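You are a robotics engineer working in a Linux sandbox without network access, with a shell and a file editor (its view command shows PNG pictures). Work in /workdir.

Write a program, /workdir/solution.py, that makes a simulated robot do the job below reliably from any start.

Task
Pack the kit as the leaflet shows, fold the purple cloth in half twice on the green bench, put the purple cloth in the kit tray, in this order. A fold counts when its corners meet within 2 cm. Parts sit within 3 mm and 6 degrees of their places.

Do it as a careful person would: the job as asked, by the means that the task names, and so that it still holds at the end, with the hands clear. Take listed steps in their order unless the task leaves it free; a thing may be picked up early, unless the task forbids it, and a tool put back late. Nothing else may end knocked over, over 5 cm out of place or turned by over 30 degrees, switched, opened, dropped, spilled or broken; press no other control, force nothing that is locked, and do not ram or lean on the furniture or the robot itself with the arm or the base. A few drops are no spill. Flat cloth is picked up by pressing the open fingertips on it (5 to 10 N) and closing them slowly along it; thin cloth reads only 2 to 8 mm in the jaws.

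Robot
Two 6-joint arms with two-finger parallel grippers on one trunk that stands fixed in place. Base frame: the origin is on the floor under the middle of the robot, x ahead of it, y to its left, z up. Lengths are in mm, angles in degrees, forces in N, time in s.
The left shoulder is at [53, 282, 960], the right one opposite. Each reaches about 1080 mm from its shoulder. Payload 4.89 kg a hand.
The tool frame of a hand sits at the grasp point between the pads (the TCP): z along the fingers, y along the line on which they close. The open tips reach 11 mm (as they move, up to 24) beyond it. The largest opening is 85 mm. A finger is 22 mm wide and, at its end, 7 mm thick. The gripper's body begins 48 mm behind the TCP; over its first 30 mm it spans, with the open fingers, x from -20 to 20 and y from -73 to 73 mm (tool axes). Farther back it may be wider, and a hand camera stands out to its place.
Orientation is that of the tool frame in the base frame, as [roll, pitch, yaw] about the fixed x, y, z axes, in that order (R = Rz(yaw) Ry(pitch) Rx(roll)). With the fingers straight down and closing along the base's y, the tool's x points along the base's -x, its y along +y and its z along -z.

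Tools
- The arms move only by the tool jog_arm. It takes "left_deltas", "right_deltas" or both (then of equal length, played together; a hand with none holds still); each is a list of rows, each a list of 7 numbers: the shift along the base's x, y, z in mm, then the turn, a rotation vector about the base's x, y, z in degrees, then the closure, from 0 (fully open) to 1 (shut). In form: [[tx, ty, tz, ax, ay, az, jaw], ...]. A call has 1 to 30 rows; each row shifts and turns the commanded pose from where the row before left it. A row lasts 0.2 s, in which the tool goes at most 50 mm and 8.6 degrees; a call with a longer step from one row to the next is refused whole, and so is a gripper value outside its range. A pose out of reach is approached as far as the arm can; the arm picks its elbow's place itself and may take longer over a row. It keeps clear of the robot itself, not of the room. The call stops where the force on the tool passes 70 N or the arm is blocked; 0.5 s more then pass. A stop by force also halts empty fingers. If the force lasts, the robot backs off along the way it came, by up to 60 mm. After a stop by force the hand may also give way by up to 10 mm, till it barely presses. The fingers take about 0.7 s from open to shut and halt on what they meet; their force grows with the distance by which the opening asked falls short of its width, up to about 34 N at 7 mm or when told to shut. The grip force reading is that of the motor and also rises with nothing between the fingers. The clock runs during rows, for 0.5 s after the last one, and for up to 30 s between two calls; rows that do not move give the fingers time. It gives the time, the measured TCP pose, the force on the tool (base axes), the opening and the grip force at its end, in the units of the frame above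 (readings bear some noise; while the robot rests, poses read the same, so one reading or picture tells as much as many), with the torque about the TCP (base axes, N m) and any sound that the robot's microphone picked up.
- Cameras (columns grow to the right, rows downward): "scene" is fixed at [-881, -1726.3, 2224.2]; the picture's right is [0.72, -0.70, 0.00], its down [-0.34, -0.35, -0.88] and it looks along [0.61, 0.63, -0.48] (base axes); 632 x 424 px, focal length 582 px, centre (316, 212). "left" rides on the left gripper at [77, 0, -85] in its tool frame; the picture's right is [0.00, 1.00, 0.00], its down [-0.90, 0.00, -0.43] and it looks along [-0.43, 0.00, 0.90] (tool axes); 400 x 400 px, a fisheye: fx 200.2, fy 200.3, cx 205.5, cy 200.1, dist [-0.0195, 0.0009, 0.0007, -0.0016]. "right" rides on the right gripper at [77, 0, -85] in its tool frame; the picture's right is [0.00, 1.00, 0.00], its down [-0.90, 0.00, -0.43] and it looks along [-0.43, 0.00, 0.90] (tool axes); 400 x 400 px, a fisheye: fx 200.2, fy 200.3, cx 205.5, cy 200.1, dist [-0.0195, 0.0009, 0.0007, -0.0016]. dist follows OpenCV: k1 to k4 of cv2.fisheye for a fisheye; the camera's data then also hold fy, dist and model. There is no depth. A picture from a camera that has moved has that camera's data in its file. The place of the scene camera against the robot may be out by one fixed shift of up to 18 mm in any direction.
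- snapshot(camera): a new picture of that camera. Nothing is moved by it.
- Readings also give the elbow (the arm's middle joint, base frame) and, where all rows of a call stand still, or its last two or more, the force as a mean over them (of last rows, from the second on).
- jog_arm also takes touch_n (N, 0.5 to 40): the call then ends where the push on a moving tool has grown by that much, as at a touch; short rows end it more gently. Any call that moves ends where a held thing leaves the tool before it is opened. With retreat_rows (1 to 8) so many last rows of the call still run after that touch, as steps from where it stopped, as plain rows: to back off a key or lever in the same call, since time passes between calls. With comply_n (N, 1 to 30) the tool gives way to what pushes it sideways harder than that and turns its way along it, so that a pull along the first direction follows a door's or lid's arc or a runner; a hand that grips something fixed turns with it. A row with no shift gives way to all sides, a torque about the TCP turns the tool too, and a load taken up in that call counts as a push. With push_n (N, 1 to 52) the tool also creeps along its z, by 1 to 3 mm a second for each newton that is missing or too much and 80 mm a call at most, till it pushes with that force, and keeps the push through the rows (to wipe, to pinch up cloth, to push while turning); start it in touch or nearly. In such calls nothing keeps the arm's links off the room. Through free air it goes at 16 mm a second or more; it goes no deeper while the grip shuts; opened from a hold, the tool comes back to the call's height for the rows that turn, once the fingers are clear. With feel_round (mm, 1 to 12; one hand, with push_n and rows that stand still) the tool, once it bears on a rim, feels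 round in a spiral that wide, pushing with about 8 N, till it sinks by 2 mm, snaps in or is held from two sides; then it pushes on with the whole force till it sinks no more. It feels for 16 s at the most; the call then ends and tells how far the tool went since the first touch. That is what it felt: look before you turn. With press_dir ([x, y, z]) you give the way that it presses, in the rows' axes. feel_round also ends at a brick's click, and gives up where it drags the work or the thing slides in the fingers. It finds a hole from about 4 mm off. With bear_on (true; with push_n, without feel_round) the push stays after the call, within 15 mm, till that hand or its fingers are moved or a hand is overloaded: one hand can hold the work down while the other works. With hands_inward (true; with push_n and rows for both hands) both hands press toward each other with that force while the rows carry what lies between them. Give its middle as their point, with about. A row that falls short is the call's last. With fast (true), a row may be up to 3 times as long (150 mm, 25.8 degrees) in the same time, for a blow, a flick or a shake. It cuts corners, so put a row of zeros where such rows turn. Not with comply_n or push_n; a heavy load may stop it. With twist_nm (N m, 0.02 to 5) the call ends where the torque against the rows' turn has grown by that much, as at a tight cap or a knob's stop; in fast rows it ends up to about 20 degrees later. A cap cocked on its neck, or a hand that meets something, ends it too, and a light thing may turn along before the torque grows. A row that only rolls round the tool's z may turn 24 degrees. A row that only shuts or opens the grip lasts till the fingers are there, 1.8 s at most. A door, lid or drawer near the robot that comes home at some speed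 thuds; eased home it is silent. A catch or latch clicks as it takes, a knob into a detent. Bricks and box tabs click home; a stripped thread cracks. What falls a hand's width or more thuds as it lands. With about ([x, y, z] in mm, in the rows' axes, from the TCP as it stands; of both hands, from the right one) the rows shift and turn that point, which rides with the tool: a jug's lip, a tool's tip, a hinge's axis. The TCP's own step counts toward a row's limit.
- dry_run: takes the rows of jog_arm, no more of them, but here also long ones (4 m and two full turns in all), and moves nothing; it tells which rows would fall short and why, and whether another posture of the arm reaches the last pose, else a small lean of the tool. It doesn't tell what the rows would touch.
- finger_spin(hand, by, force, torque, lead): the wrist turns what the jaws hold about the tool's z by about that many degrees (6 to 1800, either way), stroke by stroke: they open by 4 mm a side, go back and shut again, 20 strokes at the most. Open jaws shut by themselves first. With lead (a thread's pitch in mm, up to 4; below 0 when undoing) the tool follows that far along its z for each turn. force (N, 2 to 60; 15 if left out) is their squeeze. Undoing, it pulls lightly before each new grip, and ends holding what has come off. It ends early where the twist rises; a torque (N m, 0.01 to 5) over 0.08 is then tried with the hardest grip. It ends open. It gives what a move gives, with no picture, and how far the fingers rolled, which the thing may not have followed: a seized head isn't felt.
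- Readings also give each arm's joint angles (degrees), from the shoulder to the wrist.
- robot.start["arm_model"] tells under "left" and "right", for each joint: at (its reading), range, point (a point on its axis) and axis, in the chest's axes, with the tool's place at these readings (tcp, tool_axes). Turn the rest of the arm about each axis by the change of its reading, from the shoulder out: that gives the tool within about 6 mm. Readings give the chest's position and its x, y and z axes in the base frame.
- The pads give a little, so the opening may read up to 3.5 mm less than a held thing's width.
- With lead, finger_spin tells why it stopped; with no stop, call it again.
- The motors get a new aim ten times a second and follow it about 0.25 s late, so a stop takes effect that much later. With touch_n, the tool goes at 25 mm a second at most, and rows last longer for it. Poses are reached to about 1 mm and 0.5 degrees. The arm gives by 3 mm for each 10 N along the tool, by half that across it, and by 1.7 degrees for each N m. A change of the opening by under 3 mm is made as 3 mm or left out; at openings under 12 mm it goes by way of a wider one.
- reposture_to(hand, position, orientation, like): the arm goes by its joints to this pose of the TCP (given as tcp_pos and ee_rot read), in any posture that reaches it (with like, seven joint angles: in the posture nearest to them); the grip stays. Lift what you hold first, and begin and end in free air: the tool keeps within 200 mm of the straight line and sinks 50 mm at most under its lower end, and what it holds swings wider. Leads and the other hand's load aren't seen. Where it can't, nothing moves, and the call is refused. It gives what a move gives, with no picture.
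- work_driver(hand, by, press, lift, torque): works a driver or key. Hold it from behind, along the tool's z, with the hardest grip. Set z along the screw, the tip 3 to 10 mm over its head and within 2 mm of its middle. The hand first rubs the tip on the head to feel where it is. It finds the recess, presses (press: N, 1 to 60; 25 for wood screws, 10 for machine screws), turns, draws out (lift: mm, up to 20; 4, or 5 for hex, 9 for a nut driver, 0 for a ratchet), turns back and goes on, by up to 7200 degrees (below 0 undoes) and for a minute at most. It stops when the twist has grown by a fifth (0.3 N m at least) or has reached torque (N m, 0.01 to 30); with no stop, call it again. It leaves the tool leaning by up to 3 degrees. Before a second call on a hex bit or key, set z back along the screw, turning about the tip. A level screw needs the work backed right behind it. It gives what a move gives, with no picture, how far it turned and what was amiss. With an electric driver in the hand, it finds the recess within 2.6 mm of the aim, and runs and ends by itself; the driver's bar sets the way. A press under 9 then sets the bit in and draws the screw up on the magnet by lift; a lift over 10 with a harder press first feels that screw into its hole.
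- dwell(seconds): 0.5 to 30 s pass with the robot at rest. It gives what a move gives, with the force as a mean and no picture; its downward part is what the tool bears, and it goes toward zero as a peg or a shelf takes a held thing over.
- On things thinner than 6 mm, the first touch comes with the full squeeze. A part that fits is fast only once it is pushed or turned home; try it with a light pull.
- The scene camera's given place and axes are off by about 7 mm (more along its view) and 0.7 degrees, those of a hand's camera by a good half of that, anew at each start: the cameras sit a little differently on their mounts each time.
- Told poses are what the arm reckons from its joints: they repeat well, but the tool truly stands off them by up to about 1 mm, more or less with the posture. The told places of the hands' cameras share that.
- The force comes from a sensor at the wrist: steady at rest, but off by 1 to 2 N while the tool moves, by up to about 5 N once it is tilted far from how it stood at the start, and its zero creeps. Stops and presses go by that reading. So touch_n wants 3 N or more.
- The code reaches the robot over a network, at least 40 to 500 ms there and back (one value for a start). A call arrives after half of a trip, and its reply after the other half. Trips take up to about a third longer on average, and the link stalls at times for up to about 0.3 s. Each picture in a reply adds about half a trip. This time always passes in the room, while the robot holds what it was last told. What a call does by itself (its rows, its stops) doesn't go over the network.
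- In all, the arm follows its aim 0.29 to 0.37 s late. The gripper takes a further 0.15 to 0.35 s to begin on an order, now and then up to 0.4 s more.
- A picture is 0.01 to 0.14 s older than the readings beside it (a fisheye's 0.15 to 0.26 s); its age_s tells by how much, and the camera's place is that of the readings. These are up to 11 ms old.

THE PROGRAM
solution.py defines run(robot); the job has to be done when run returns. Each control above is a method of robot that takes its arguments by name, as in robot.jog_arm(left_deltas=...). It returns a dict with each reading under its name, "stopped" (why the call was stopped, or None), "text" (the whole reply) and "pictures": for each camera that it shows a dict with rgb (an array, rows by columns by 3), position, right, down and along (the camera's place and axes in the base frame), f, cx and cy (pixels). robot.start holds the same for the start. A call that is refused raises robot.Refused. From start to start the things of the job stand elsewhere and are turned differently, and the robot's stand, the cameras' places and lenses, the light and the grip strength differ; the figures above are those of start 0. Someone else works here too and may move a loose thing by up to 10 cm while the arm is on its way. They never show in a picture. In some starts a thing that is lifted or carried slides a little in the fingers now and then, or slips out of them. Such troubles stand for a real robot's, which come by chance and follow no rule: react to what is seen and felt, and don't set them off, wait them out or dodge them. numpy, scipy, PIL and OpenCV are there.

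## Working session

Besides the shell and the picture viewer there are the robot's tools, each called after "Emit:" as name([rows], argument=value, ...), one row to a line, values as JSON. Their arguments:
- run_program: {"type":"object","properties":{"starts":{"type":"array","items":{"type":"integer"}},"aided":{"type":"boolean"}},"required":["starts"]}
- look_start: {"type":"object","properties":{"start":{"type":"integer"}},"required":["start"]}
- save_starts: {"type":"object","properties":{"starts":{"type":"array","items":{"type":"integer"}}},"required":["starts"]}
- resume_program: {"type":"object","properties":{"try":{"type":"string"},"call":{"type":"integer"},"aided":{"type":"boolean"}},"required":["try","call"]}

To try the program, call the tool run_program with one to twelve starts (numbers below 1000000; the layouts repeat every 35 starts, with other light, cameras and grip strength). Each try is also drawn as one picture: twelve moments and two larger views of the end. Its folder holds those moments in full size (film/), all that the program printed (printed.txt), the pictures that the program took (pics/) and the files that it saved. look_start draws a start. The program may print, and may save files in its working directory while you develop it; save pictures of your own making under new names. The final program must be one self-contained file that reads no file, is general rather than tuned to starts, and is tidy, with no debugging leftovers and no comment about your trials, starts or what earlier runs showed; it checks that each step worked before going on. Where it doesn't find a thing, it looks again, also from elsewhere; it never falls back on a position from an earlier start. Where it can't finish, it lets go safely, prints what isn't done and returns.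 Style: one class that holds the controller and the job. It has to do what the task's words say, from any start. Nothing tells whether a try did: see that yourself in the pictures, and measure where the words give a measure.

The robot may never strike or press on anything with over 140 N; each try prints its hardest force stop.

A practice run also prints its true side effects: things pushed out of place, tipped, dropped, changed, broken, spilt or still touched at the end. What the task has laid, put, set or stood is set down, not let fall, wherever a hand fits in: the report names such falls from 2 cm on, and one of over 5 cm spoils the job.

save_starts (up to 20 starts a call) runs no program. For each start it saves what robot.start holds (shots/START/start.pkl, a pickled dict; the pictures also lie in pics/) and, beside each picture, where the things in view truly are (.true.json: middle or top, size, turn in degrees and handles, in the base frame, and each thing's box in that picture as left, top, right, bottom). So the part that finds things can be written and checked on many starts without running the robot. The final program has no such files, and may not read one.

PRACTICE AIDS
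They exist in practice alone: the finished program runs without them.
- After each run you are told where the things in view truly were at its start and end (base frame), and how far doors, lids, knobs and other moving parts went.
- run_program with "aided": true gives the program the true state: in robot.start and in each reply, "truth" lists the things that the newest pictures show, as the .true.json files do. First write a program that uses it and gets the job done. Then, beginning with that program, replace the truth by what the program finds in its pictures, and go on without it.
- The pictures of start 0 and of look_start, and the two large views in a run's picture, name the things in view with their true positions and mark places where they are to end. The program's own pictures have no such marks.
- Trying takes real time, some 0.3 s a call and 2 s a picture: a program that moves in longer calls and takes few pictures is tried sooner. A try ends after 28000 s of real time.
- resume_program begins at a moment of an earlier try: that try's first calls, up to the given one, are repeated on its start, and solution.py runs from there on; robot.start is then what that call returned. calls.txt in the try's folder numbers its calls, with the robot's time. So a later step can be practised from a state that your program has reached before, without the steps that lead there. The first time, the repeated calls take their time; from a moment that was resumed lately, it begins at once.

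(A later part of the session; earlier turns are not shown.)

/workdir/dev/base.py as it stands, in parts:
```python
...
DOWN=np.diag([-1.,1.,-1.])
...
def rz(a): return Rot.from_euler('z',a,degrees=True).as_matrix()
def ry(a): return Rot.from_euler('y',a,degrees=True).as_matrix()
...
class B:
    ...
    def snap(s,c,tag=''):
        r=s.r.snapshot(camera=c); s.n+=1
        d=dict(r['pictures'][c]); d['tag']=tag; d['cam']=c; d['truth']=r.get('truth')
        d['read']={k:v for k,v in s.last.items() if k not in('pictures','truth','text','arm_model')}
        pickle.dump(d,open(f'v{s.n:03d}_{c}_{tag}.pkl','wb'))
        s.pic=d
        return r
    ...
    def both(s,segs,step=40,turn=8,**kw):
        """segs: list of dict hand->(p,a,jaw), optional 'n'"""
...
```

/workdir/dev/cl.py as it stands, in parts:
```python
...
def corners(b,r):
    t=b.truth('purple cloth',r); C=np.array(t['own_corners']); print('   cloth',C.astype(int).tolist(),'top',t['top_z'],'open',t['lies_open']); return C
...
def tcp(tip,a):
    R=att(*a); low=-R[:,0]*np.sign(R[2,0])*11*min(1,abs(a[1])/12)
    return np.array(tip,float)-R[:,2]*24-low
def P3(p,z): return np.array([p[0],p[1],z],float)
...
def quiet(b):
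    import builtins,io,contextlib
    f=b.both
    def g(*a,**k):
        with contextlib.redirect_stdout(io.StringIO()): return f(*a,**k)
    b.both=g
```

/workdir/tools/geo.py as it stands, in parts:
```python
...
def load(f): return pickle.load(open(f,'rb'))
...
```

View /workdir/tmp/a.png

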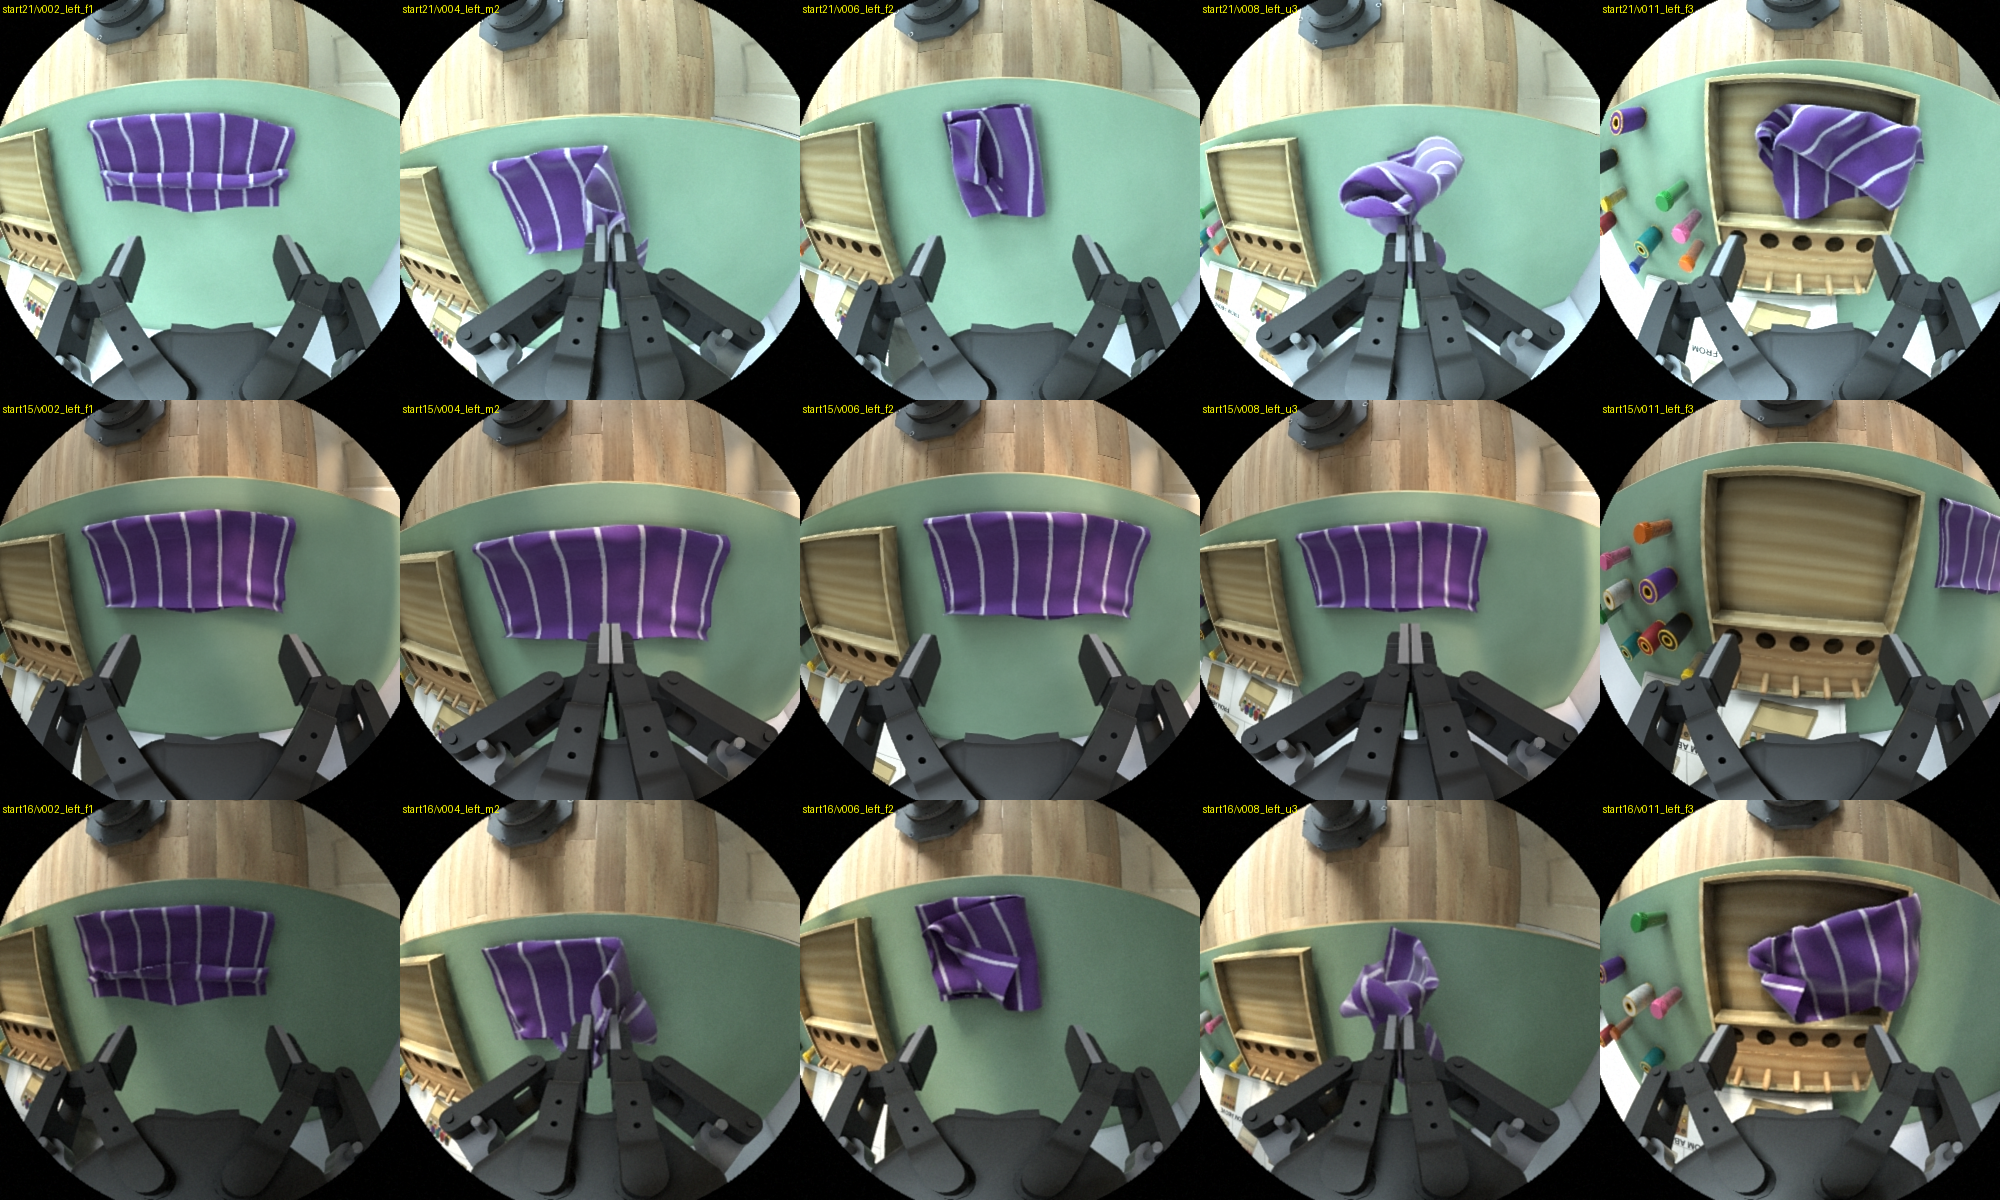

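```bash
cd /workdir; ls; ls runs dev tools; cat dev/base.py dev/cl.py dev/c6.py
```

```text
dev
pics
runs
shots
solution.py
start0
tmp
tools
dev:
base.py
c1.py
c2.py
c3.py
c4.py
c5.py
c6.py
cl.py
e1.py
e2.py

runs:
003_start31
004_start0
005_start2
006_start15
007_start15
008_start15
008_start16
008_start21
009_start16
009_start21
010_start15
010_start16
010_start21
011_start15
011_start16
011_start21

tools:
geo.py
mont.py
vw.py
import numpy as np, pickle, time
from scipy.spatial.transform import Rotation as Rot
DOWN=np.diag([-1.,1.,-1.])
CAM=np.array([77.,0,-85.])
def rz(a): return Rot.from_euler('z',a,degrees=True).as_matrix()
def ry(a): return Rot.from_euler('y',a,degrees=True).as_matrix()
def rx(a): return Rot.from_euler('x',a,degrees=True).as_matrix()
def att(psi,tilt,roll): return rz(psi)@ry(-tilt)@rz(roll)@DOWN
def ik(h,p,R):
    sg=1 if h=='left' else -1
    z=R[:,2]; W=np.array(p,float)-241.8*z-np.array([60,420*sg,960])
    az=np.arctan2(W[1],W[0])+sg*np.arcsin(133.7/np.hypot(W[0],W[1]))
    e=np.array([np.cos(az),np.sin(az),0]); n=np.array([-e[1],e[0],0])
    a=np.cross(z,n); a/=np.linalg.norm(a)
    W1=W-100*a
    d=np.hypot(W1@e,W1[2])
    j7=-np.degrees(np.arctan2(R[:,1]@a,-R[:,0]@a))*sg
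    return d,j7,np.degrees(az)
class B:
    def __init__(s,robot,a=None):
        s.r=robot; s.last=robot.start; s.n=0
        s.a=a or {h:np.zeros(3) for h in ('left','right')}
        s.jaw={h:(0. if robot.start[h+'_finger_gap']>80 else 1-robot.start[h+'_finger_gap']/85) for h in ('left','right')}
    def pose(s,h):
        return np.array(s.last[h+'_tcp_pos']),Rot.from_euler('xyz',s.last[h+'_ee_rot'],degrees=True).as_matrix()
    def path(s,h,pts,step=40,turn=8,quiet=False,**kw):
        p0,R0=s.pose(h); a0=np.array(s.a[h],float); rows=[]; pp,RR=p0,R0; j0=s.jaw[h]
        for w in pts:
            p,a,jaw=w[:3]; n=w[3] if len(w)>3 else None
            p=p0 if p is None else np.array(p,float); a=a0 if a is None else np.array(a,float); jaw=j0 if jaw is None else jaw
            d=a-a0
            ang=np.hypot(d[1],abs(d[0]+d[2]) if max(a[1],a0[1])<1 else abs(d[0])+abs(d[2]))+1
            n=n or int(max(1,np.ceil(np.linalg.norm(p-p0)/step),np.ceil(ang/turn)))
            for k in range(1,n+1):
                q=p0+(p-p0)*k/n; Q=att(*(a0+d*k/n))
                rows.append([*map(float,q-pp),*map(float,Rot.from_matrix(Q@RR.T).as_rotvec(degrees=True)),float(j0+(jaw-j0)*k/n if len(w)>4 else jaw)]); pp,RR=q,Q
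            p0,a0,j0=p,a,jaw
        for i in range(0,len(rows),30):
            s.last=s.r.jog_arm(**{h+'_deltas':rows[i:i+30]},**kw)
            if s.last['stopped']: break
        s.jaw[h]=j0; s.a[h]=a0
        q,Q=s.pose(h)
        ex={k:v for k,v in s.last.items() if not k.startswith(('left_','right_','chest','left joints','right joints')) and k not in('pictures','truth','text','time','stopped')}
        if not quiet: print(f"{h[0]} t={s.last['time']:.1f} to {p0.round(1)} {a0.round(0)} err {(q-p0).round(1)} dR {np.degrees(Rot.from_matrix(Q@RR.T).magnitude()):.2f} F {s.last[h+'_contact_force']} gap {s.last[h+'_finger_gap']} gf {s.last[h+'_grip_force']} j7 {s.last[h+'_joint angles'][6]} {s.last['stopped'] or ''} {ex or ''}")
        return s.last
    def go(s,h,p=None,a=None,jaw=None,n=None,**kw):
        return s.path(h,[(p,a,jaw,n)],**kw)
    def snap(s,c,tag=''):
        r=s.r.snapshot(camera=c); s.n+=1
        d=dict(r['pictures'][c]); d['tag']=tag; d['cam']=c; d['truth']=r.get('truth')
        d['read']={k:v for k,v in s.last.items() if k not in('pictures','truth','text','arm_model')}
        pickle.dump(d,open(f'v{s.n:03d}_{c}_{tag}.pkl','wb'))
        s.pic=d
        return r
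    def cam_at(s,h,c,a,**kw):
        return s.go(h,np.array(c)-att(*a)@CAM,a,**kw)
    def truth(s,name,r=None):
        for t in (r or s.r.start)['truth']:
            if t['name']==name and 'centre' in t: return t
    def both(s,segs,step=40,turn=8,**kw):
        """segs: list of dict hand->(p,a,jaw), optional 'n'"""
        H=('left','right'); st={h:[*s.pose(h),np.array(s.a[h],float),s.jaw[h]] for h in H}; rows={h:[] for h in H}
        for seg in segs:
            n=seg.get('n',1); goal={}
            for h in H:
                p0,R0,a0,j0=st[h]; p,a,j=seg.get(h,(None,None,None))
                p=p0 if p is None else np.array(p,float); a=a0 if a is None else np.array(a,float); j=j0 if j is None else j
                d=a-a0; ang=np.hypot(d[1],abs(d[0])+abs(d[2]))+1
                n=int(max(n,np.ceil(np.linalg.norm(p-p0)/step),np.ceil(ang/turn))); goal[h]=(p,a,j)
            for h in H:
                p0,RR,a0,j0=st[h]; p,a,j=goal[h]; pp=p0
                for k in range(1,n+1):
                    q=p0+(p-p0)*k/n; Q=att(*(a0+(a-a0)*k/n))
                    rows[h].append([*map(float,q-pp),*map(float,Rot.from_matrix(Q@RR.T).as_rotvec(degrees=True)),float(j0+(j-j0)*k/n)]); pp,RR=q,Q
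                st[h]=[p,RR,a,j]
        for i in range(0,len(rows['left']),30):
            s.last=s.r.jog_arm(**{h+'_deltas':rows[h][i:i+30] for h in H},**kw)
            if s.last['stopped']: break
        ex={k:v for k,v in s.last.items() if not k.startswith(('left_','right_','chest','left joints','right joints')) and k not in('pictures','truth','text','time','stopped')}
        for h in H:
            s.a[h]=st[h][2]; s.jaw[h]=st[h][3]; q,Q=s.pose(h)
            print(f" {h[0]} t={s.last['time']:.1f} to {st[h][0].round(0)} {st[h][2].round(0)} err {(q-st[h][0]).round(1)} F {s.last[h+'_contact_force']} gap {s.last[h+'_finger_gap']}",end='|')
        print(str(ex)[:150] if ex else '')
        return s.last
H=('left','right')
def corners(b,r):
    t=b.truth('purple cloth',r); C=np.array(t['own_corners']); print('   cloth',C.astype(int).tolist(),'top',t['top_z'],'open',t['lies_open']); return C
def unit(v): return v/np.linalg.norm(v)
def tcp(tip,a):
    R=att(*a); low=-R[:,0]*np.sign(R[2,0])*11*min(1,abs(a[1])/12)
    return np.array(tip,float)-R[:,2]*24-low
def P3(p,z): return np.array([p[0],p[1],z],float)
def st(b,tag):
    o=[k for k in b.last if 'reach' in k]
    print('  ',tag,f"t={b.last['time']:.0f}",*[f"|{np.round(b.last[h+'_tcp_pos']).astype(int)} g {b.last[h+'_finger_gap']} f {b.last[h+'_grip_force']:.0f}" for h in H],(b.last['stopped'] or '')[:60],o or '')
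def pinch(b,pts,A,gap,f=5,n=3,z=745):
    b.both([{h:(tcp(P3(pts[h],790),A[h]),A[h],1-gap[h]/85) for h in pts},{h:(tcp(P3(pts[h],z),A[h]),A[h],None) for h in pts}])
    rows={h+'_deltas':[[0,0,0,0,0,0,1-gap[h]/85]]*4+[[0,0,0,0,0,0,1-(gap[h]+(7-gap[h])*(k+1)/n)/85] for k in range(n)] for h in pts}
    b.last=b.r.jog_arm(**rows,push_n=f,press_dir=[0,0,-1]); st(b,'half')
    for h in pts: b.jaw[h]=1
    b.last=b.r.jog_arm(**{h+'_deltas':[[0,0,0,0,0,0,1],[0,0,1.5,0,0,0,1],[0,0,0,0,0,0,1],[0,0,0,0,0,0,1]] for h in pts}); st(b,'pinch')
def tips(b,seq,**kw):
    return b.both([{h:(tcp(w[h][0],w[h][1]),w[h][1],None) for h in w} for w in seq],**kw)
def quiet(b):
    import builtins,io,contextlib
    f=b.both
    def g(*a,**k):
        with contextlib.redirect_stdout(io.StringIO()): return f(*a,**k)
    b.both=g
def fold1(b,sw):
    C=np.array(b.truth('purple cloth')['own_corners'])[:,:2]
    a,s,g=16,18,40
    A={'left':np.array([-90,10,0.]),'right':np.array([85,12,-180.])}
    b.both([{'left':([650,540,900],A['left'],None),'right':([620,200,920],A['right'],None)}])
    NL,NR,FR,FL=C
    pts={'left':NL+a*unit(FL-NL)+s*unit(NR-NL),'right':NR+a*unit(FR-NR)+s*unit(NL-NR)}
    pinch(b,pts,A,{h:g for h in H})
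    W=np.linalg.norm(pts['left']-pts['right'])
    y={'right':285,'left':285+W}; xc=640
    tips(b,[{h:(P3(pts[h]-[10,0],765),A[h]) for h in H},{h:([xc-85,y[h],800],A[h]) for h in H}],step=15); st(b,'drag')
    C=corners(b,b.snap('right','d'))[:,:2]
    far={'left':C[3]+[-8,-s],'right':C[2]+[-8,s]}
    A2={'left':A['left'],'right':np.array([75,28,-180.])}
    seq=[]
    for t in np.linspace(.3,1,8):
        w={}
        for h in H:
            xc=far[h][0]-130; R=96
            w[h]=([xc-R*np.cos(np.pi*t),y[h]+(far[h][1]-y[h])*t,747+.8*R*np.sin(np.pi*t)],A[h]+(A2[h]-A[h])*min(1,t*1.3))
        seq.append(w)
    tips(b,seq,step=15); st(b,'end')
    b.both([{**{h:(None,None,1-30/85) for h in H},'n':2}])
    b.both([{h:(b.pose(h)[0]+sw[0],None,None) for h in H},{h:(b.pose(h)[0]+sw[1],None,None) for h in H}],step=15)
    b.both([{'left':([720,420,900],(0,0,0),0),'right':([600,-100,950],None,None)}]); return corners(b,b.snap('left','f1'))
def fold2(b,C,sw,a=16,g=40):
    C=C[:,:2]; L=(C[0]+C[3])/2; R=(C[1]+C[2])/2; d=unit(R-L); n=np.array([d[1],-d[0]])
    p0=L+n*62+d*a; p1=R+n*62; A={'left':np.array([np.degrees(np.arctan2(-n[1],-n[0])),0,0.])}
    pinch(b,{'left':p0},A,{'left':g},z=748); b.snap('left','p2')
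    c=p1-d*130; Rr=130-a-g/2
    seq=[{'left':(P3(c-d*(Rr+(130-a-Rr)*(1-t)**3)*np.cos(np.pi*t),752+.8*Rr*np.sin(np.pi*t)),A['left'])} for t in np.linspace(.1,1,10)]
    tips(b,seq[:5],step=15); st(b,'mid'); corners(b,b.snap('left','m2'))
    tips(b,seq[5:],step=15); st(b,'end'); b.snap('left','e2')
    b.both([{'left':(None,None,1-30/85),'n':2}]); p=b.pose('left')[0]
    b.both([{'left':(p+P3(d*sw[0][0],sw[0][2]),None,None)},{'left':(p+P3(d*sw[1][0],sw[1][2]),None,None)}],step=15)
    b.both([{'left':([720,350,880],(0,0,0),0)}]); return corners(b,b.snap('left','f2'))
def carry(b,C,a=18,g=44):
    t=b.truth('kit tray'); c=np.array(t['centre'][:2])+rz(t['yaw'])[:2,:2]@[0,-59]
    q=C[:,:2].mean(0); p0=q+[-62,a]; A={'left':np.zeros(3)}
    pinch(b,{'left':p0},A,{'left':g},z=752); b.snap('left','p3')
    tips(b,[{'left':(P3(p0+[0,10],800),A['left'])},{'left':(P3(p0+[0,0],905),A['left'])}],step=15); st(b,'up'); corners(b,b.snap('left','u3')); b.snap('scene')
    tips(b,[{'left':(P3(c+[0,75],905),A['left'])},{'left':(P3(c+[0,75],850),A['left'])},{'left':(P3(c+[0,-30],757),A['left'])}],step=15); st(b,'laid'); corners(b,b.snap('left','l3'))
    b.both([{'left':(None,None,1-30/85),'n':2}]); p=b.pose('left')[0]
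    b.both([{'left':(p+[0,-20,15],None,None)},{'left':(p+[0,-30,50],None,None)}],step=15)
    b.both([{'left':(P3(c+[30,0],880),(0,0,0),0)}]); return corners(b,b.snap('left','f3'))
def run(robot):
    b=B(robot); quiet(b)
    key=int(b.truth('kit tray')['centre'][0])
    sw={772:([8,0,22],[15,0,45]),786:([25,0,8],[45,0,25]),771:([20,0,15],[30,0,45])}[key]
    C=fold1(b,sw); C=fold2(b,C,sw); carry(b,C)
```

```bash
cd /workdir; cat tools/*.py; cat runs/011_start15/calls.txt | cut -c1-200; cat runs/011_start15/printed.txt | cut -c1-300
```

```text
import numpy as np, cv2, pickle, json, glob
def project(p,P):
    R=np.array([p['right'],p['down'],p['along']]); q=(np.asarray(P,float)-p['position'])@R.T
    if 'dist' in p:
        r=np.hypot(q[...,0],q[...,1])+1e-9; th=np.arctan2(r,q[...,2]); k=p['dist']; t2=th*th
        td=th*(1+t2*(k[0]+t2*(k[1]+t2*(k[2]+t2*k[3]))))
        return np.stack([p['cx']+p['f']*td*q[...,0]/r,p['cy']+p['fy']*td*q[...,1]/r],-1)
    return np.stack([p['cx']+p['f']*q[...,0]/q[...,2],p['cy']+p['f']*q[...,1]/q[...,2]],-1)
def rect(p,c,z,yaw,w,h,s):
    a=np.radians(yaw); ex=np.array([np.cos(a),np.sin(a),0]); ey=np.array([-np.sin(a),np.cos(a),0])
    u=(np.arange(int(w*s))+.5)/s-w/2; v=h/2-(np.arange(int(h*s))+.5)/s
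    P=np.array([c[0],c[1],z])+u[None,:,None]*ex+v[:,None,None]*ey
    uv=project(p,P).astype(np.float32)
    return cv2.remap(p['rgb'],uv[...,0],uv[...,1],cv2.INTER_CUBIC)
def load(f): return pickle.load(open(f,'rb'))
def truth(s):
    T={}
    for c in ('scene','left','right'):
        for t in json.load(open(f'/workdir/shots/{s%35}/pics/000_{c}.true.json'))['things']:
            T[t['name']+('^' if 'top' in t else '')]=t
    return T
import sys
from PIL import Image, ImageDraw
def mont(files,out,cols,scale=1,crop=None,labels=None):
    ims=[Image.open(f).convert('RGB') if isinstance(f,str) else Image.fromarray(f) for f in files]
    if crop: ims=[i.crop(crop) for i in ims]
    if scale!=1: ims=[i.resize((int(i.width*scale),int(i.height*scale)),Image.BICUBIC) for i in ims]
    w=max(i.width for i in ims);h=max(i.height for i in ims)
    rows=(len(ims)+cols-1)//cols
    M=Image.new('RGB',(w*cols,h*rows))
    for k,i in enumerate(ims):
        lab=labels[k] if labels else (files[k][-32:] if isinstance(files[k],str) else str(k))
        d=ImageDraw.Draw(i); d.text((3,3),str(lab),fill=(255,255,0))
        M.paste(i,(k%cols*w,k//cols*h))
    M.save(out)
if __name__=='__main__':
    mont(sys.argv[4:],sys.argv[1],int(sys.argv[2]),float(sys.argv[3]))
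import sys,glob; sys.path[:0]=['/workdir/tools']
from geo import *; from mont import mont
run=sys.argv[1]; d=glob.glob(f'/workdir/runs/{run}*')[0]
fs=[]
for pat in sys.argv[4:]: fs+=sorted(glob.glob(f'{d}/v{pat}*.pkl'))
ims=[]
for f in fs:
    p=load(f); im=p['rgb']
    if 'dist' not in p:
        c=project(p,[800,370,780]); r=p['f']*230/np.linalg.norm(p['position']-[800,370,780])
        im=cv2.warpAffine(im,np.array([[200/r,0,200-c[0]*200/r],[0,200/r,200-c[1]*200/r]]),(400,400),flags=cv2.INTER_CUBIC)
    ims.append(im)
mont(ims,'/workdir/tmp/a.png',int(sys.argv[2]),float(sys.argv[3]),labels=[f.split('/')[-1][:-4] for f in fs])
1 6.8 s jog_arm
2 8.4 s jog_arm
3 10.5 s jog_arm
4 15.0 s jog_arm
5 21.5 s jog_arm
6 24.6 s jog_arm
7 24.8 s snapshot
8 29.0 s jog_arm
9 30.6 s jog_arm
10 32.3 s jog_arm
11 36.4 s jog_arm
12 36.7 s snapshot
13 39.7 s jog_arm
14 42.8 s jog_arm
15 49.2 s jog_arm
16 49.4 s snapshot
17 53.2 s jog_arm
18 53.4 s snapshot
19 56.4 s jog_arm
20 56.6 s snapshot
21 58.4 s jog_arm
22 60.1 s jog_arm
23 61.7 s jog_arm
24 61.9 s snapshot
25 63.7 s jog_arm
26 66.7 s jog_arm
27 68.8 s jog_arm
28 69.0 s snapshot
29 72.4 s jog_arm
30 72.6 s snapshot
31 73.0 s snapshot
32 79.9 s jog_arm
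33 81.0 s jog_arm
34 81.2 s snapshot
35 83.0 s jog_arm
36 84.8 s jog_arm
37 86.2 s jog_arm
38 86.5 s snapshot
   half t=15 |[689 511 766] g 6.6 f 0 |[684 297 766] g 4.9 f 5  
   pinch t=22 |[689 511 766] g 2.1 f 26 |[684 297 766] g 4.5 f 3  
   drag t=25 |[554 503 824] g 2.1 f 26 |[555 290 824] g 1.8 f 31  
   cloth [[553, 526, 799], [551, 268, 797], [770, 271, 741], [758, 530, 741]] top 810.0 open 0.89
   end t=29 |[716 507 772] g 2.1 f 25 |[728 287 773] g 1.8 f 30  
   cloth [[775, 525, 750], [762, 272, 755], [769, 271, 741], [760, 529, 741]] top 757.0 open 0.51
   half t=43 |[706 512 766] g 6.3 f 0 |[ 599 -100  950] g 29.7 f 0  
   pinch t=49 |[706 511 767] g 0.0 f 16 |[ 599 -100  950] g 29.7 f 0  
   mid t=53 |[704 402 851] g 0.0 f 15 |[ 599 -100  950] g 29.7 f 0  
   cloth [[774, 526, 751], [762, 272, 755], [769, 271, 741], [760, 530, 741]] top 757.0 open 0.51
   end t=56 |[703 308 776] g 0.0 f 16 |[ 599 -100  950] g 29.7 f 0  
   cloth [[774, 526, 751], [762, 272, 755], [769, 271, 741], [760, 530, 741]] top 757.0 open 0.51
   half t=67 |[704 418 769] g 6.3 f 0 |[ 600 -100  950] g 29.7 f 0  
   pinch t=69 |[704 418 770] g 0.0 f 23 |[ 600 -100  950] g 29.7 f 0  
   up t=72 |[704 418 929] g 0.0 f 23 |[ 600 -100  950] g 29.7 f 0  
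   cloth [[774, 526, 751], [762, 272, 755], [769, 271, 741], [760, 530, 741]] top 757.0 open 0.51
   laid t=81 |[729  69 780] g 0.0 f 23 |[ 600 -100  950] g 29.7 f 0  
   cloth [[774, 526, 751], [762, 272, 755], [769, 271, 741], [760, 530, 741]] top 757.0 open 0.51
   cloth [[774, 526, 751], [762, 272, 755], [769, 271, 741], [760, 530, 741]] top 757.0 open 0.51
```

```bash
cd /workdir; python tools/vw.py 011_start15 3 1 '00[2-7]'; ls runs/011_start15 runs/011_start15/film; python - <<E
import json
for t in json.load(open('shots/15/pics/000_scene.true.json'))['things']:
    if 'cloth' in t['name'] or 'tray' in t['name']: print(t)
E
```

```text
runs/011_start15:
calls.txt
film
film.png
pics
printed.txt
solution.py
v001_right_d.pkl
v002_left_f1.pkl
v003_left_p2.pkl
v004_left_m2.pkl
v005_left_e2.pkl
v006_left_f2.pkl
v007_left_p3.pkl
v008_left_u3.pkl
v009_scene_.pkl
v010_left_l3.pkl
v011_left_f3.pkl

runs/011_start15/film:
00_0s.png
01_7s.png
02_21s.png
03_29s.png
04_36s.png
05_49s.png
06_56s.png
07_67s.png
08_72s.png
09_73s.png
10_86s.png
11_87s.png
{'name': 'kit tray', 'centre': [786.0, 93.0, 769.0], 'size': [224.0, 290.0, 58.0], 'yaw': -96.0, 'tilt': 0, 'foot_top_z': [740.0, 798.0], 'box': [255, 176, 369, 306]}
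{'name': 'purple cloth', 'centre': [808.0, 392.0, 741.0], 'corners': [[929.0, 259.0, 741.0], [938.0, 517.0, 741.0], [674.0, 534.0, 741.0], [666.0, 274.0, 741.0]], 'top_z': 744.0, 'own_corners': [[674.0, 534.0, 741.0], [666.0, 274.0, 741.0], [929.0, 259.0, 741.0], [938.0, 517.0, 741.0]], 'lies_open': 1.0, 'box': [163, 258, 327, 414]}
{'name': 'kit tray', 'top': [727.0, 99.0, 745.0], 'size': [212.0, 160.0], 'yaw': -96.0}
```

View /workdir/tmp/a.png

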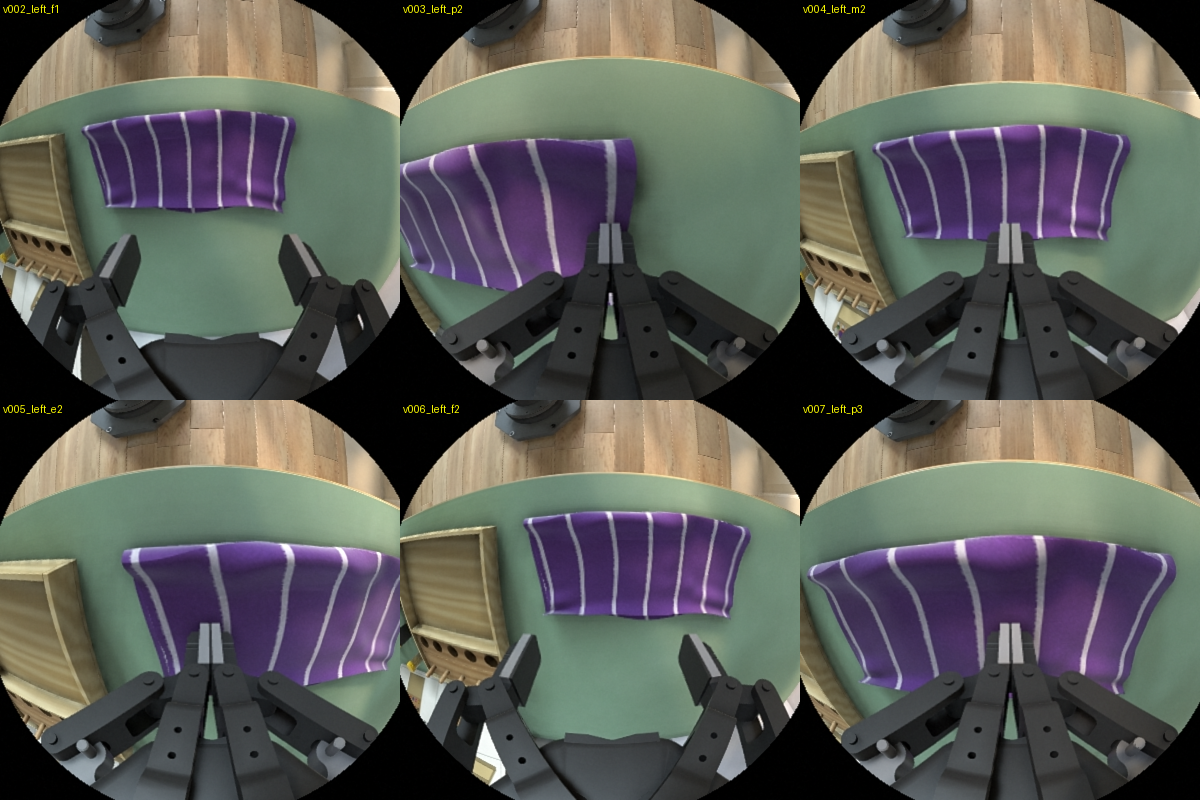

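```bash
cd /workdir; cat > dev/c7.py <<'E'
def rd(b,h,tag):
    print(f"   {tag} z {b.last[h+'_tcp_pos'][2]:.1f} g {b.last[h+'_finger_gap']} gf {b.last[h+'_grip_force']:.0f} F {b.last[h+'_contact_force']}",(b.last['stopped'] or '')[:50])
def pin(b,p,A,g,f,n=6,h='left',z=752,pics=False):
    b.both([{h:(tcp(P3(p,790),A),A,1-g/85)},{h:(tcp(P3(p,z),A),A,None)}]); rd(b,h,'above')
    b.last=b.r.jog_arm(**{h+'_deltas':[[0,0,0,0,0,0,1-g/85]]*8},push_n=f,press_dir=[0,0,-1]); rd(b,h,'pressed')
    if pics: b.snap(h,'pr')
    for g1,g2 in ((g,g/2),(g/2,0)):
        b.last=b.r.jog_arm(**{h+'_deltas':[[0,0,0,0,0,0,1-(g1+(g2-g1)*(k+1)/n)/85] for k in range(n)]},push_n=f,press_dir=[0,0,-1]); rd(b,h,'closing')
        if pics: b.snap(h,'cl')
    b.jaw[h]=1
    b.last=b.r.jog_arm(**{h+'_deltas':[[0,0,1,0,0,0,1]]*4+[[0,0,0,0,0,0,1]]*2}); rd(b,h,'eased')
    b.last=b.r.jog_arm(**{h+'_deltas':[[0,0,10,0,0,0,1]]*5}); rd(b,h,'up')
    corners(b,b.snap(h,'up'))
    return b.last[h+'_finger_gap']>1
def run(robot):
    b=B(robot); quiet(b)
    C=corners(b,b.snap('left','s'))[:,:2]
    L=(C[0]+C[3])/2
    for g,f,a in ((40,9,16),(60,9,30),(60,14,20)):
        print(g,f,a)
        if pin(b,L+[-62,-a],np.zeros(3),g,f,n=3,pics=True): break
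E
cat dev/base.py dev/cl.py dev/c7.py > solution.py
```

```text
(no output)
```

Emit:
resume_program(try="011_start15", call=12, aided=true)

```text
start 15: the program crashed; ended at 37 s after 2 calls; force stops 0; side effects: none; picture: runs/012_start15/film.png
truly, at the start (base frame, mm): kit tray middle [786.0, 93.0, 769.0], turned -96.0 degrees; short black spool middle [821.0, -85.0, 766.0], turned -88.0 degrees; short red spool middle [838.0, -143.0, 766.0], turned -128.0 degrees; short teal spool middle [864.0, -218.0, 766.0], turned -126.0 degrees; short purple spool middle [752.0, -92.0, 766.0], turned 22.0 degrees; short white spool middle [763.0, -200.0, 766.0], turned -75.0 degrees; yellow bead tube middle [888.0, -75.0, 768.0], turned -151.0 degrees; pink bead tube middle [704.0, -178.0, 768.0], turned 28.0 degrees; blue bead tube middle [669.0, -292.0, 768.0], turned 60.0 degrees; orange bead tube middle [683.0, -82.0, 768.0], turned 161.0 degrees; green bead tube middle [795.0, -254.0, 768.0], turned 145.0 degrees; purple cloth middle [808.0, 392.0, 741.0], its own corners [[674.0, 534.0, 741.0], [666.0, 274.0, 741.0], [929.0, 259.0, 741.0], [938.0, 517.0, 741.0]], 100% lying open; green bench top [875.0, 310.0, 740.0], turned -90.0 degrees; kit tray top [727.0, 99.0, 745.0], turned -96.0 degrees; class kit leaflet middle [1053.0, -50.0, 873.0], turned -90.0 degrees
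truly, at the end (base frame, mm): kit tray middle [786.0, 93.0, 769.0], turned -96.0 degrees; short black spool middle [821.0, -85.0, 766.0], turned -88.0 degrees; short red spool middle [838.0, -143.0, 766.0], turned -128.0 degrees; short teal spool middle [864.0, -218.0, 766.0], turned -126.0 degrees; short purple spool middle [752.0, -92.0, 766.0], turned 22.0 degrees; short white spool middle [763.0, -200.0, 766.0], turned -75.0 degrees; yellow bead tube middle [888.0, -75.0, 768.0], turned -151.0 degrees; pink bead tube middle [704.0, -178.0, 768.0], turned 28.0 degrees; blue bead tube middle [669.0, -292.0, 768.0], turned 60.0 degrees; orange bead tube middle [683.0, -82.0, 768.0], turned 161.0 degrees; green bead tube middle [795.0, -254.0, 768.0], turned 145.0 degrees; purple cloth middle [709.0, 396.0, 743.0], its own corners [[775.0, 525.0, 750.0], [762.0, 272.0, 755.0], [769.0, 271.0, 741.0], [760.0, 529.0, 741.0]], 51% lying open; green bench top [875.0, 310.0, 740.0], turned -90.0 degrees; kit tray top [727.0, 99.0, 745.0], turned -96.0 degrees
   cloth [[775, 525, 750], [762, 272, 755], [769, 271, 741], [760, 529, 741]] top 757.0 open 0.51
40 9 16
Traceback (most recent call last):
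  File "solution.py", line 130, in run
    if pin(b,L+[-62,-a],np.zeros(3),g,f,n=3,pics=True): break
       ~~~^^^^^^^^^^^^^^^^^^^^^^^^^^^^^^^^^^^^^^^^^^^^
  File "solution.py", line 113, in pin
    b.both([{h:(tcp(P3(p,790),A),A,1-g/85)},{h:(tcp(P3(p,z),A),A,None)}]); rd(b,h,'above')
    ~~~~~~^^^^^^^^^^^^^^^^^^^^^^^^^^^^^^^^^^^^^^^^^^^^^^^^^^^^^^^^^^^^^^^
  File "solution.py", line 108, in g
    with contextlib.redirect_stdout(io.StringIO()): return f(*a,**k)
                                                           ~^^^^^^^^
  File "solution.py", line 77, in both
    s.last=s.r.jog_arm(**{h+'_deltas':rows[h][i:i+30] for h in H},**kw)
           ~~~~~~~~~~~^^^^^^^^^^^^^^^^^^^^^^^^^^^^^^^^^^^^^^^^^^^^^^^^^
Refused: row 1 steps farther than a row can; nothing moved
```

```bash
cd /workdir; python - <<'E'
s=open('dev/base.py').read()
s=s.replace("""        s.a=a or {h:np.zeros(3) for h in ('left','right')}
""","""        s.a={h:s.infer(h) for h in ('left','right')}
""")
s=s.replace("""    def pose(s,h):
""","""    def infer(s,h):
        R=s.pose(h)[1]; z=R[:,2]; tilt=np.degrees(np.arccos(min(1,-z[2]))); psi=np.degrees(np.arctan2(z[1],z[0])) if tilt>1.5 else 0.
        M=(rz(psi)@ry(-tilt)).T@R@DOWN; roll=np.degrees(np.arctan2(M[1,0],M[0,0]))
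        if h=='right' and roll>120: roll-=360
        return np.array([psi,tilt,roll])
    def pose(s,h):
""")
open('dev/base.py','w').write(s)
E
cat dev/base.py dev/cl.py dev/c7.py > solution.py
```

```text
(no output)
```

Emit:
resume_program(try="011_start15", call=12, aided=true)

```text
start 15: the program ran to its end; ended at 56 s after 11 calls; force stops 0; side effects: work cloth is still touched; picture: runs/013_start15/film.png
truly, at the start (base frame, mm): kit tray middle [786.0, 93.0, 769.0], turned -96.0 degrees; short black spool middle [821.0, -85.0, 766.0], turned -88.0 degrees; short red spool middle [838.0, -143.0, 766.0], turned -128.0 degrees; short teal spool middle [864.0, -218.0, 766.0], turned -126.0 degrees; short purple spool middle [752.0, -92.0, 766.0], turned 22.0 degrees; short white spool middle [763.0, -200.0, 766.0], turned -75.0 degrees; yellow bead tube middle [888.0, -75.0, 768.0], turned -151.0 degrees; pink bead tube middle [704.0, -178.0, 768.0], turned 28.0 degrees; blue bead tube middle [669.0, -292.0, 768.0], turned 60.0 degrees; orange bead tube middle [683.0, -82.0, 768.0], turned 161.0 degrees; green bead tube middle [795.0, -254.0, 768.0], turned 145.0 degrees; purple cloth middle [808.0, 392.0, 741.0], its own corners [[674.0, 534.0, 741.0], [666.0, 274.0, 741.0], [929.0, 259.0, 741.0], [938.0, 517.0, 741.0]], 100% lying open; green bench top [875.0, 310.0, 740.0], turned -90.0 degrees; kit tray top [727.0, 99.0, 745.0], turned -96.0 degrees; class kit leaflet middle [1053.0, -50.0, 873.0], turned -90.0 degrees
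truly, at the end (base frame, mm): kit tray middle [786.0, 93.0, 769.0], turned -96.0 degrees; short black spool middle [821.0, -85.0, 766.0], turned -88.0 degrees; short red spool middle [838.0, -143.0, 766.0], turned -128.0 degrees; short teal spool middle [864.0, -218.0, 766.0], turned -126.0 degrees; short purple spool middle [752.0, -92.0, 766.0], turned 22.0 degrees; short white spool middle [763.0, -200.0, 766.0], turned -75.0 degrees; yellow bead tube middle [888.0, -75.0, 768.0], turned -151.0 degrees; pink bead tube middle [704.0, -178.0, 768.0], turned 28.0 degrees; blue bead tube middle [669.0, -292.0, 768.0], turned 60.0 degrees; orange bead tube middle [683.0, -82.0, 768.0], turned 161.0 degrees; green bead tube middle [795.0, -254.0, 768.0], turned 145.0 degrees; purple cloth middle [708.0, 416.0, 751.0], its own corners [[767.0, 537.0, 804.0], [760.0, 293.0, 756.0], [765.0, 291.0, 741.0], [757.0, 549.0, 741.0]], 49% lying open; green bench top [875.0, 310.0, 740.0], turned -90.0 degrees; kit tray top [727.0, 99.0, 745.0], turned -96.0 degrees
   cloth [[775, 525, 750], [762, 272, 755], [769, 271, 741], [760, 529, 741]] top 757.0 open 0.51
40 9 16
   above z 775.8 g 39.9 gf 0 F [-0.2, -0.1, 1.0] 
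   pressed z 764.0 g 40.2 gf 0 F [-0.3, -0.4, 4.3] 
   closing z 765.6 g 17.8 gf 2 F [1.3, -1.8, 9.0] 
   closing z 765.6 g 2.1 gf 30 F [-0.5, 1.1, 9.0] 
   eased z 766.0 g 2.1 gf 31 F [-0.4, -0.1, 1.2] 
   up z 815.9 g 2.1 gf 31 F [-0.6, -0.5, 1.3] 
   cloth [[767, 537, 804], [760, 293, 756], [765, 291, 741], [757, 549, 741]] top 805.0 open 0.49
```

```bash
cd /workdir; python tools/vw.py 013_start15 3 1 '00[1-7]'; ls runs/013_start15/film
```

```text
00_36s.png
01_36s.png
02_42s.png
03_42s.png
04_42s.png
05_42s.png
06_51s.png
07_51s.png
08_51s.png
09_51s.png
10_56s.png
11_56s.png
```

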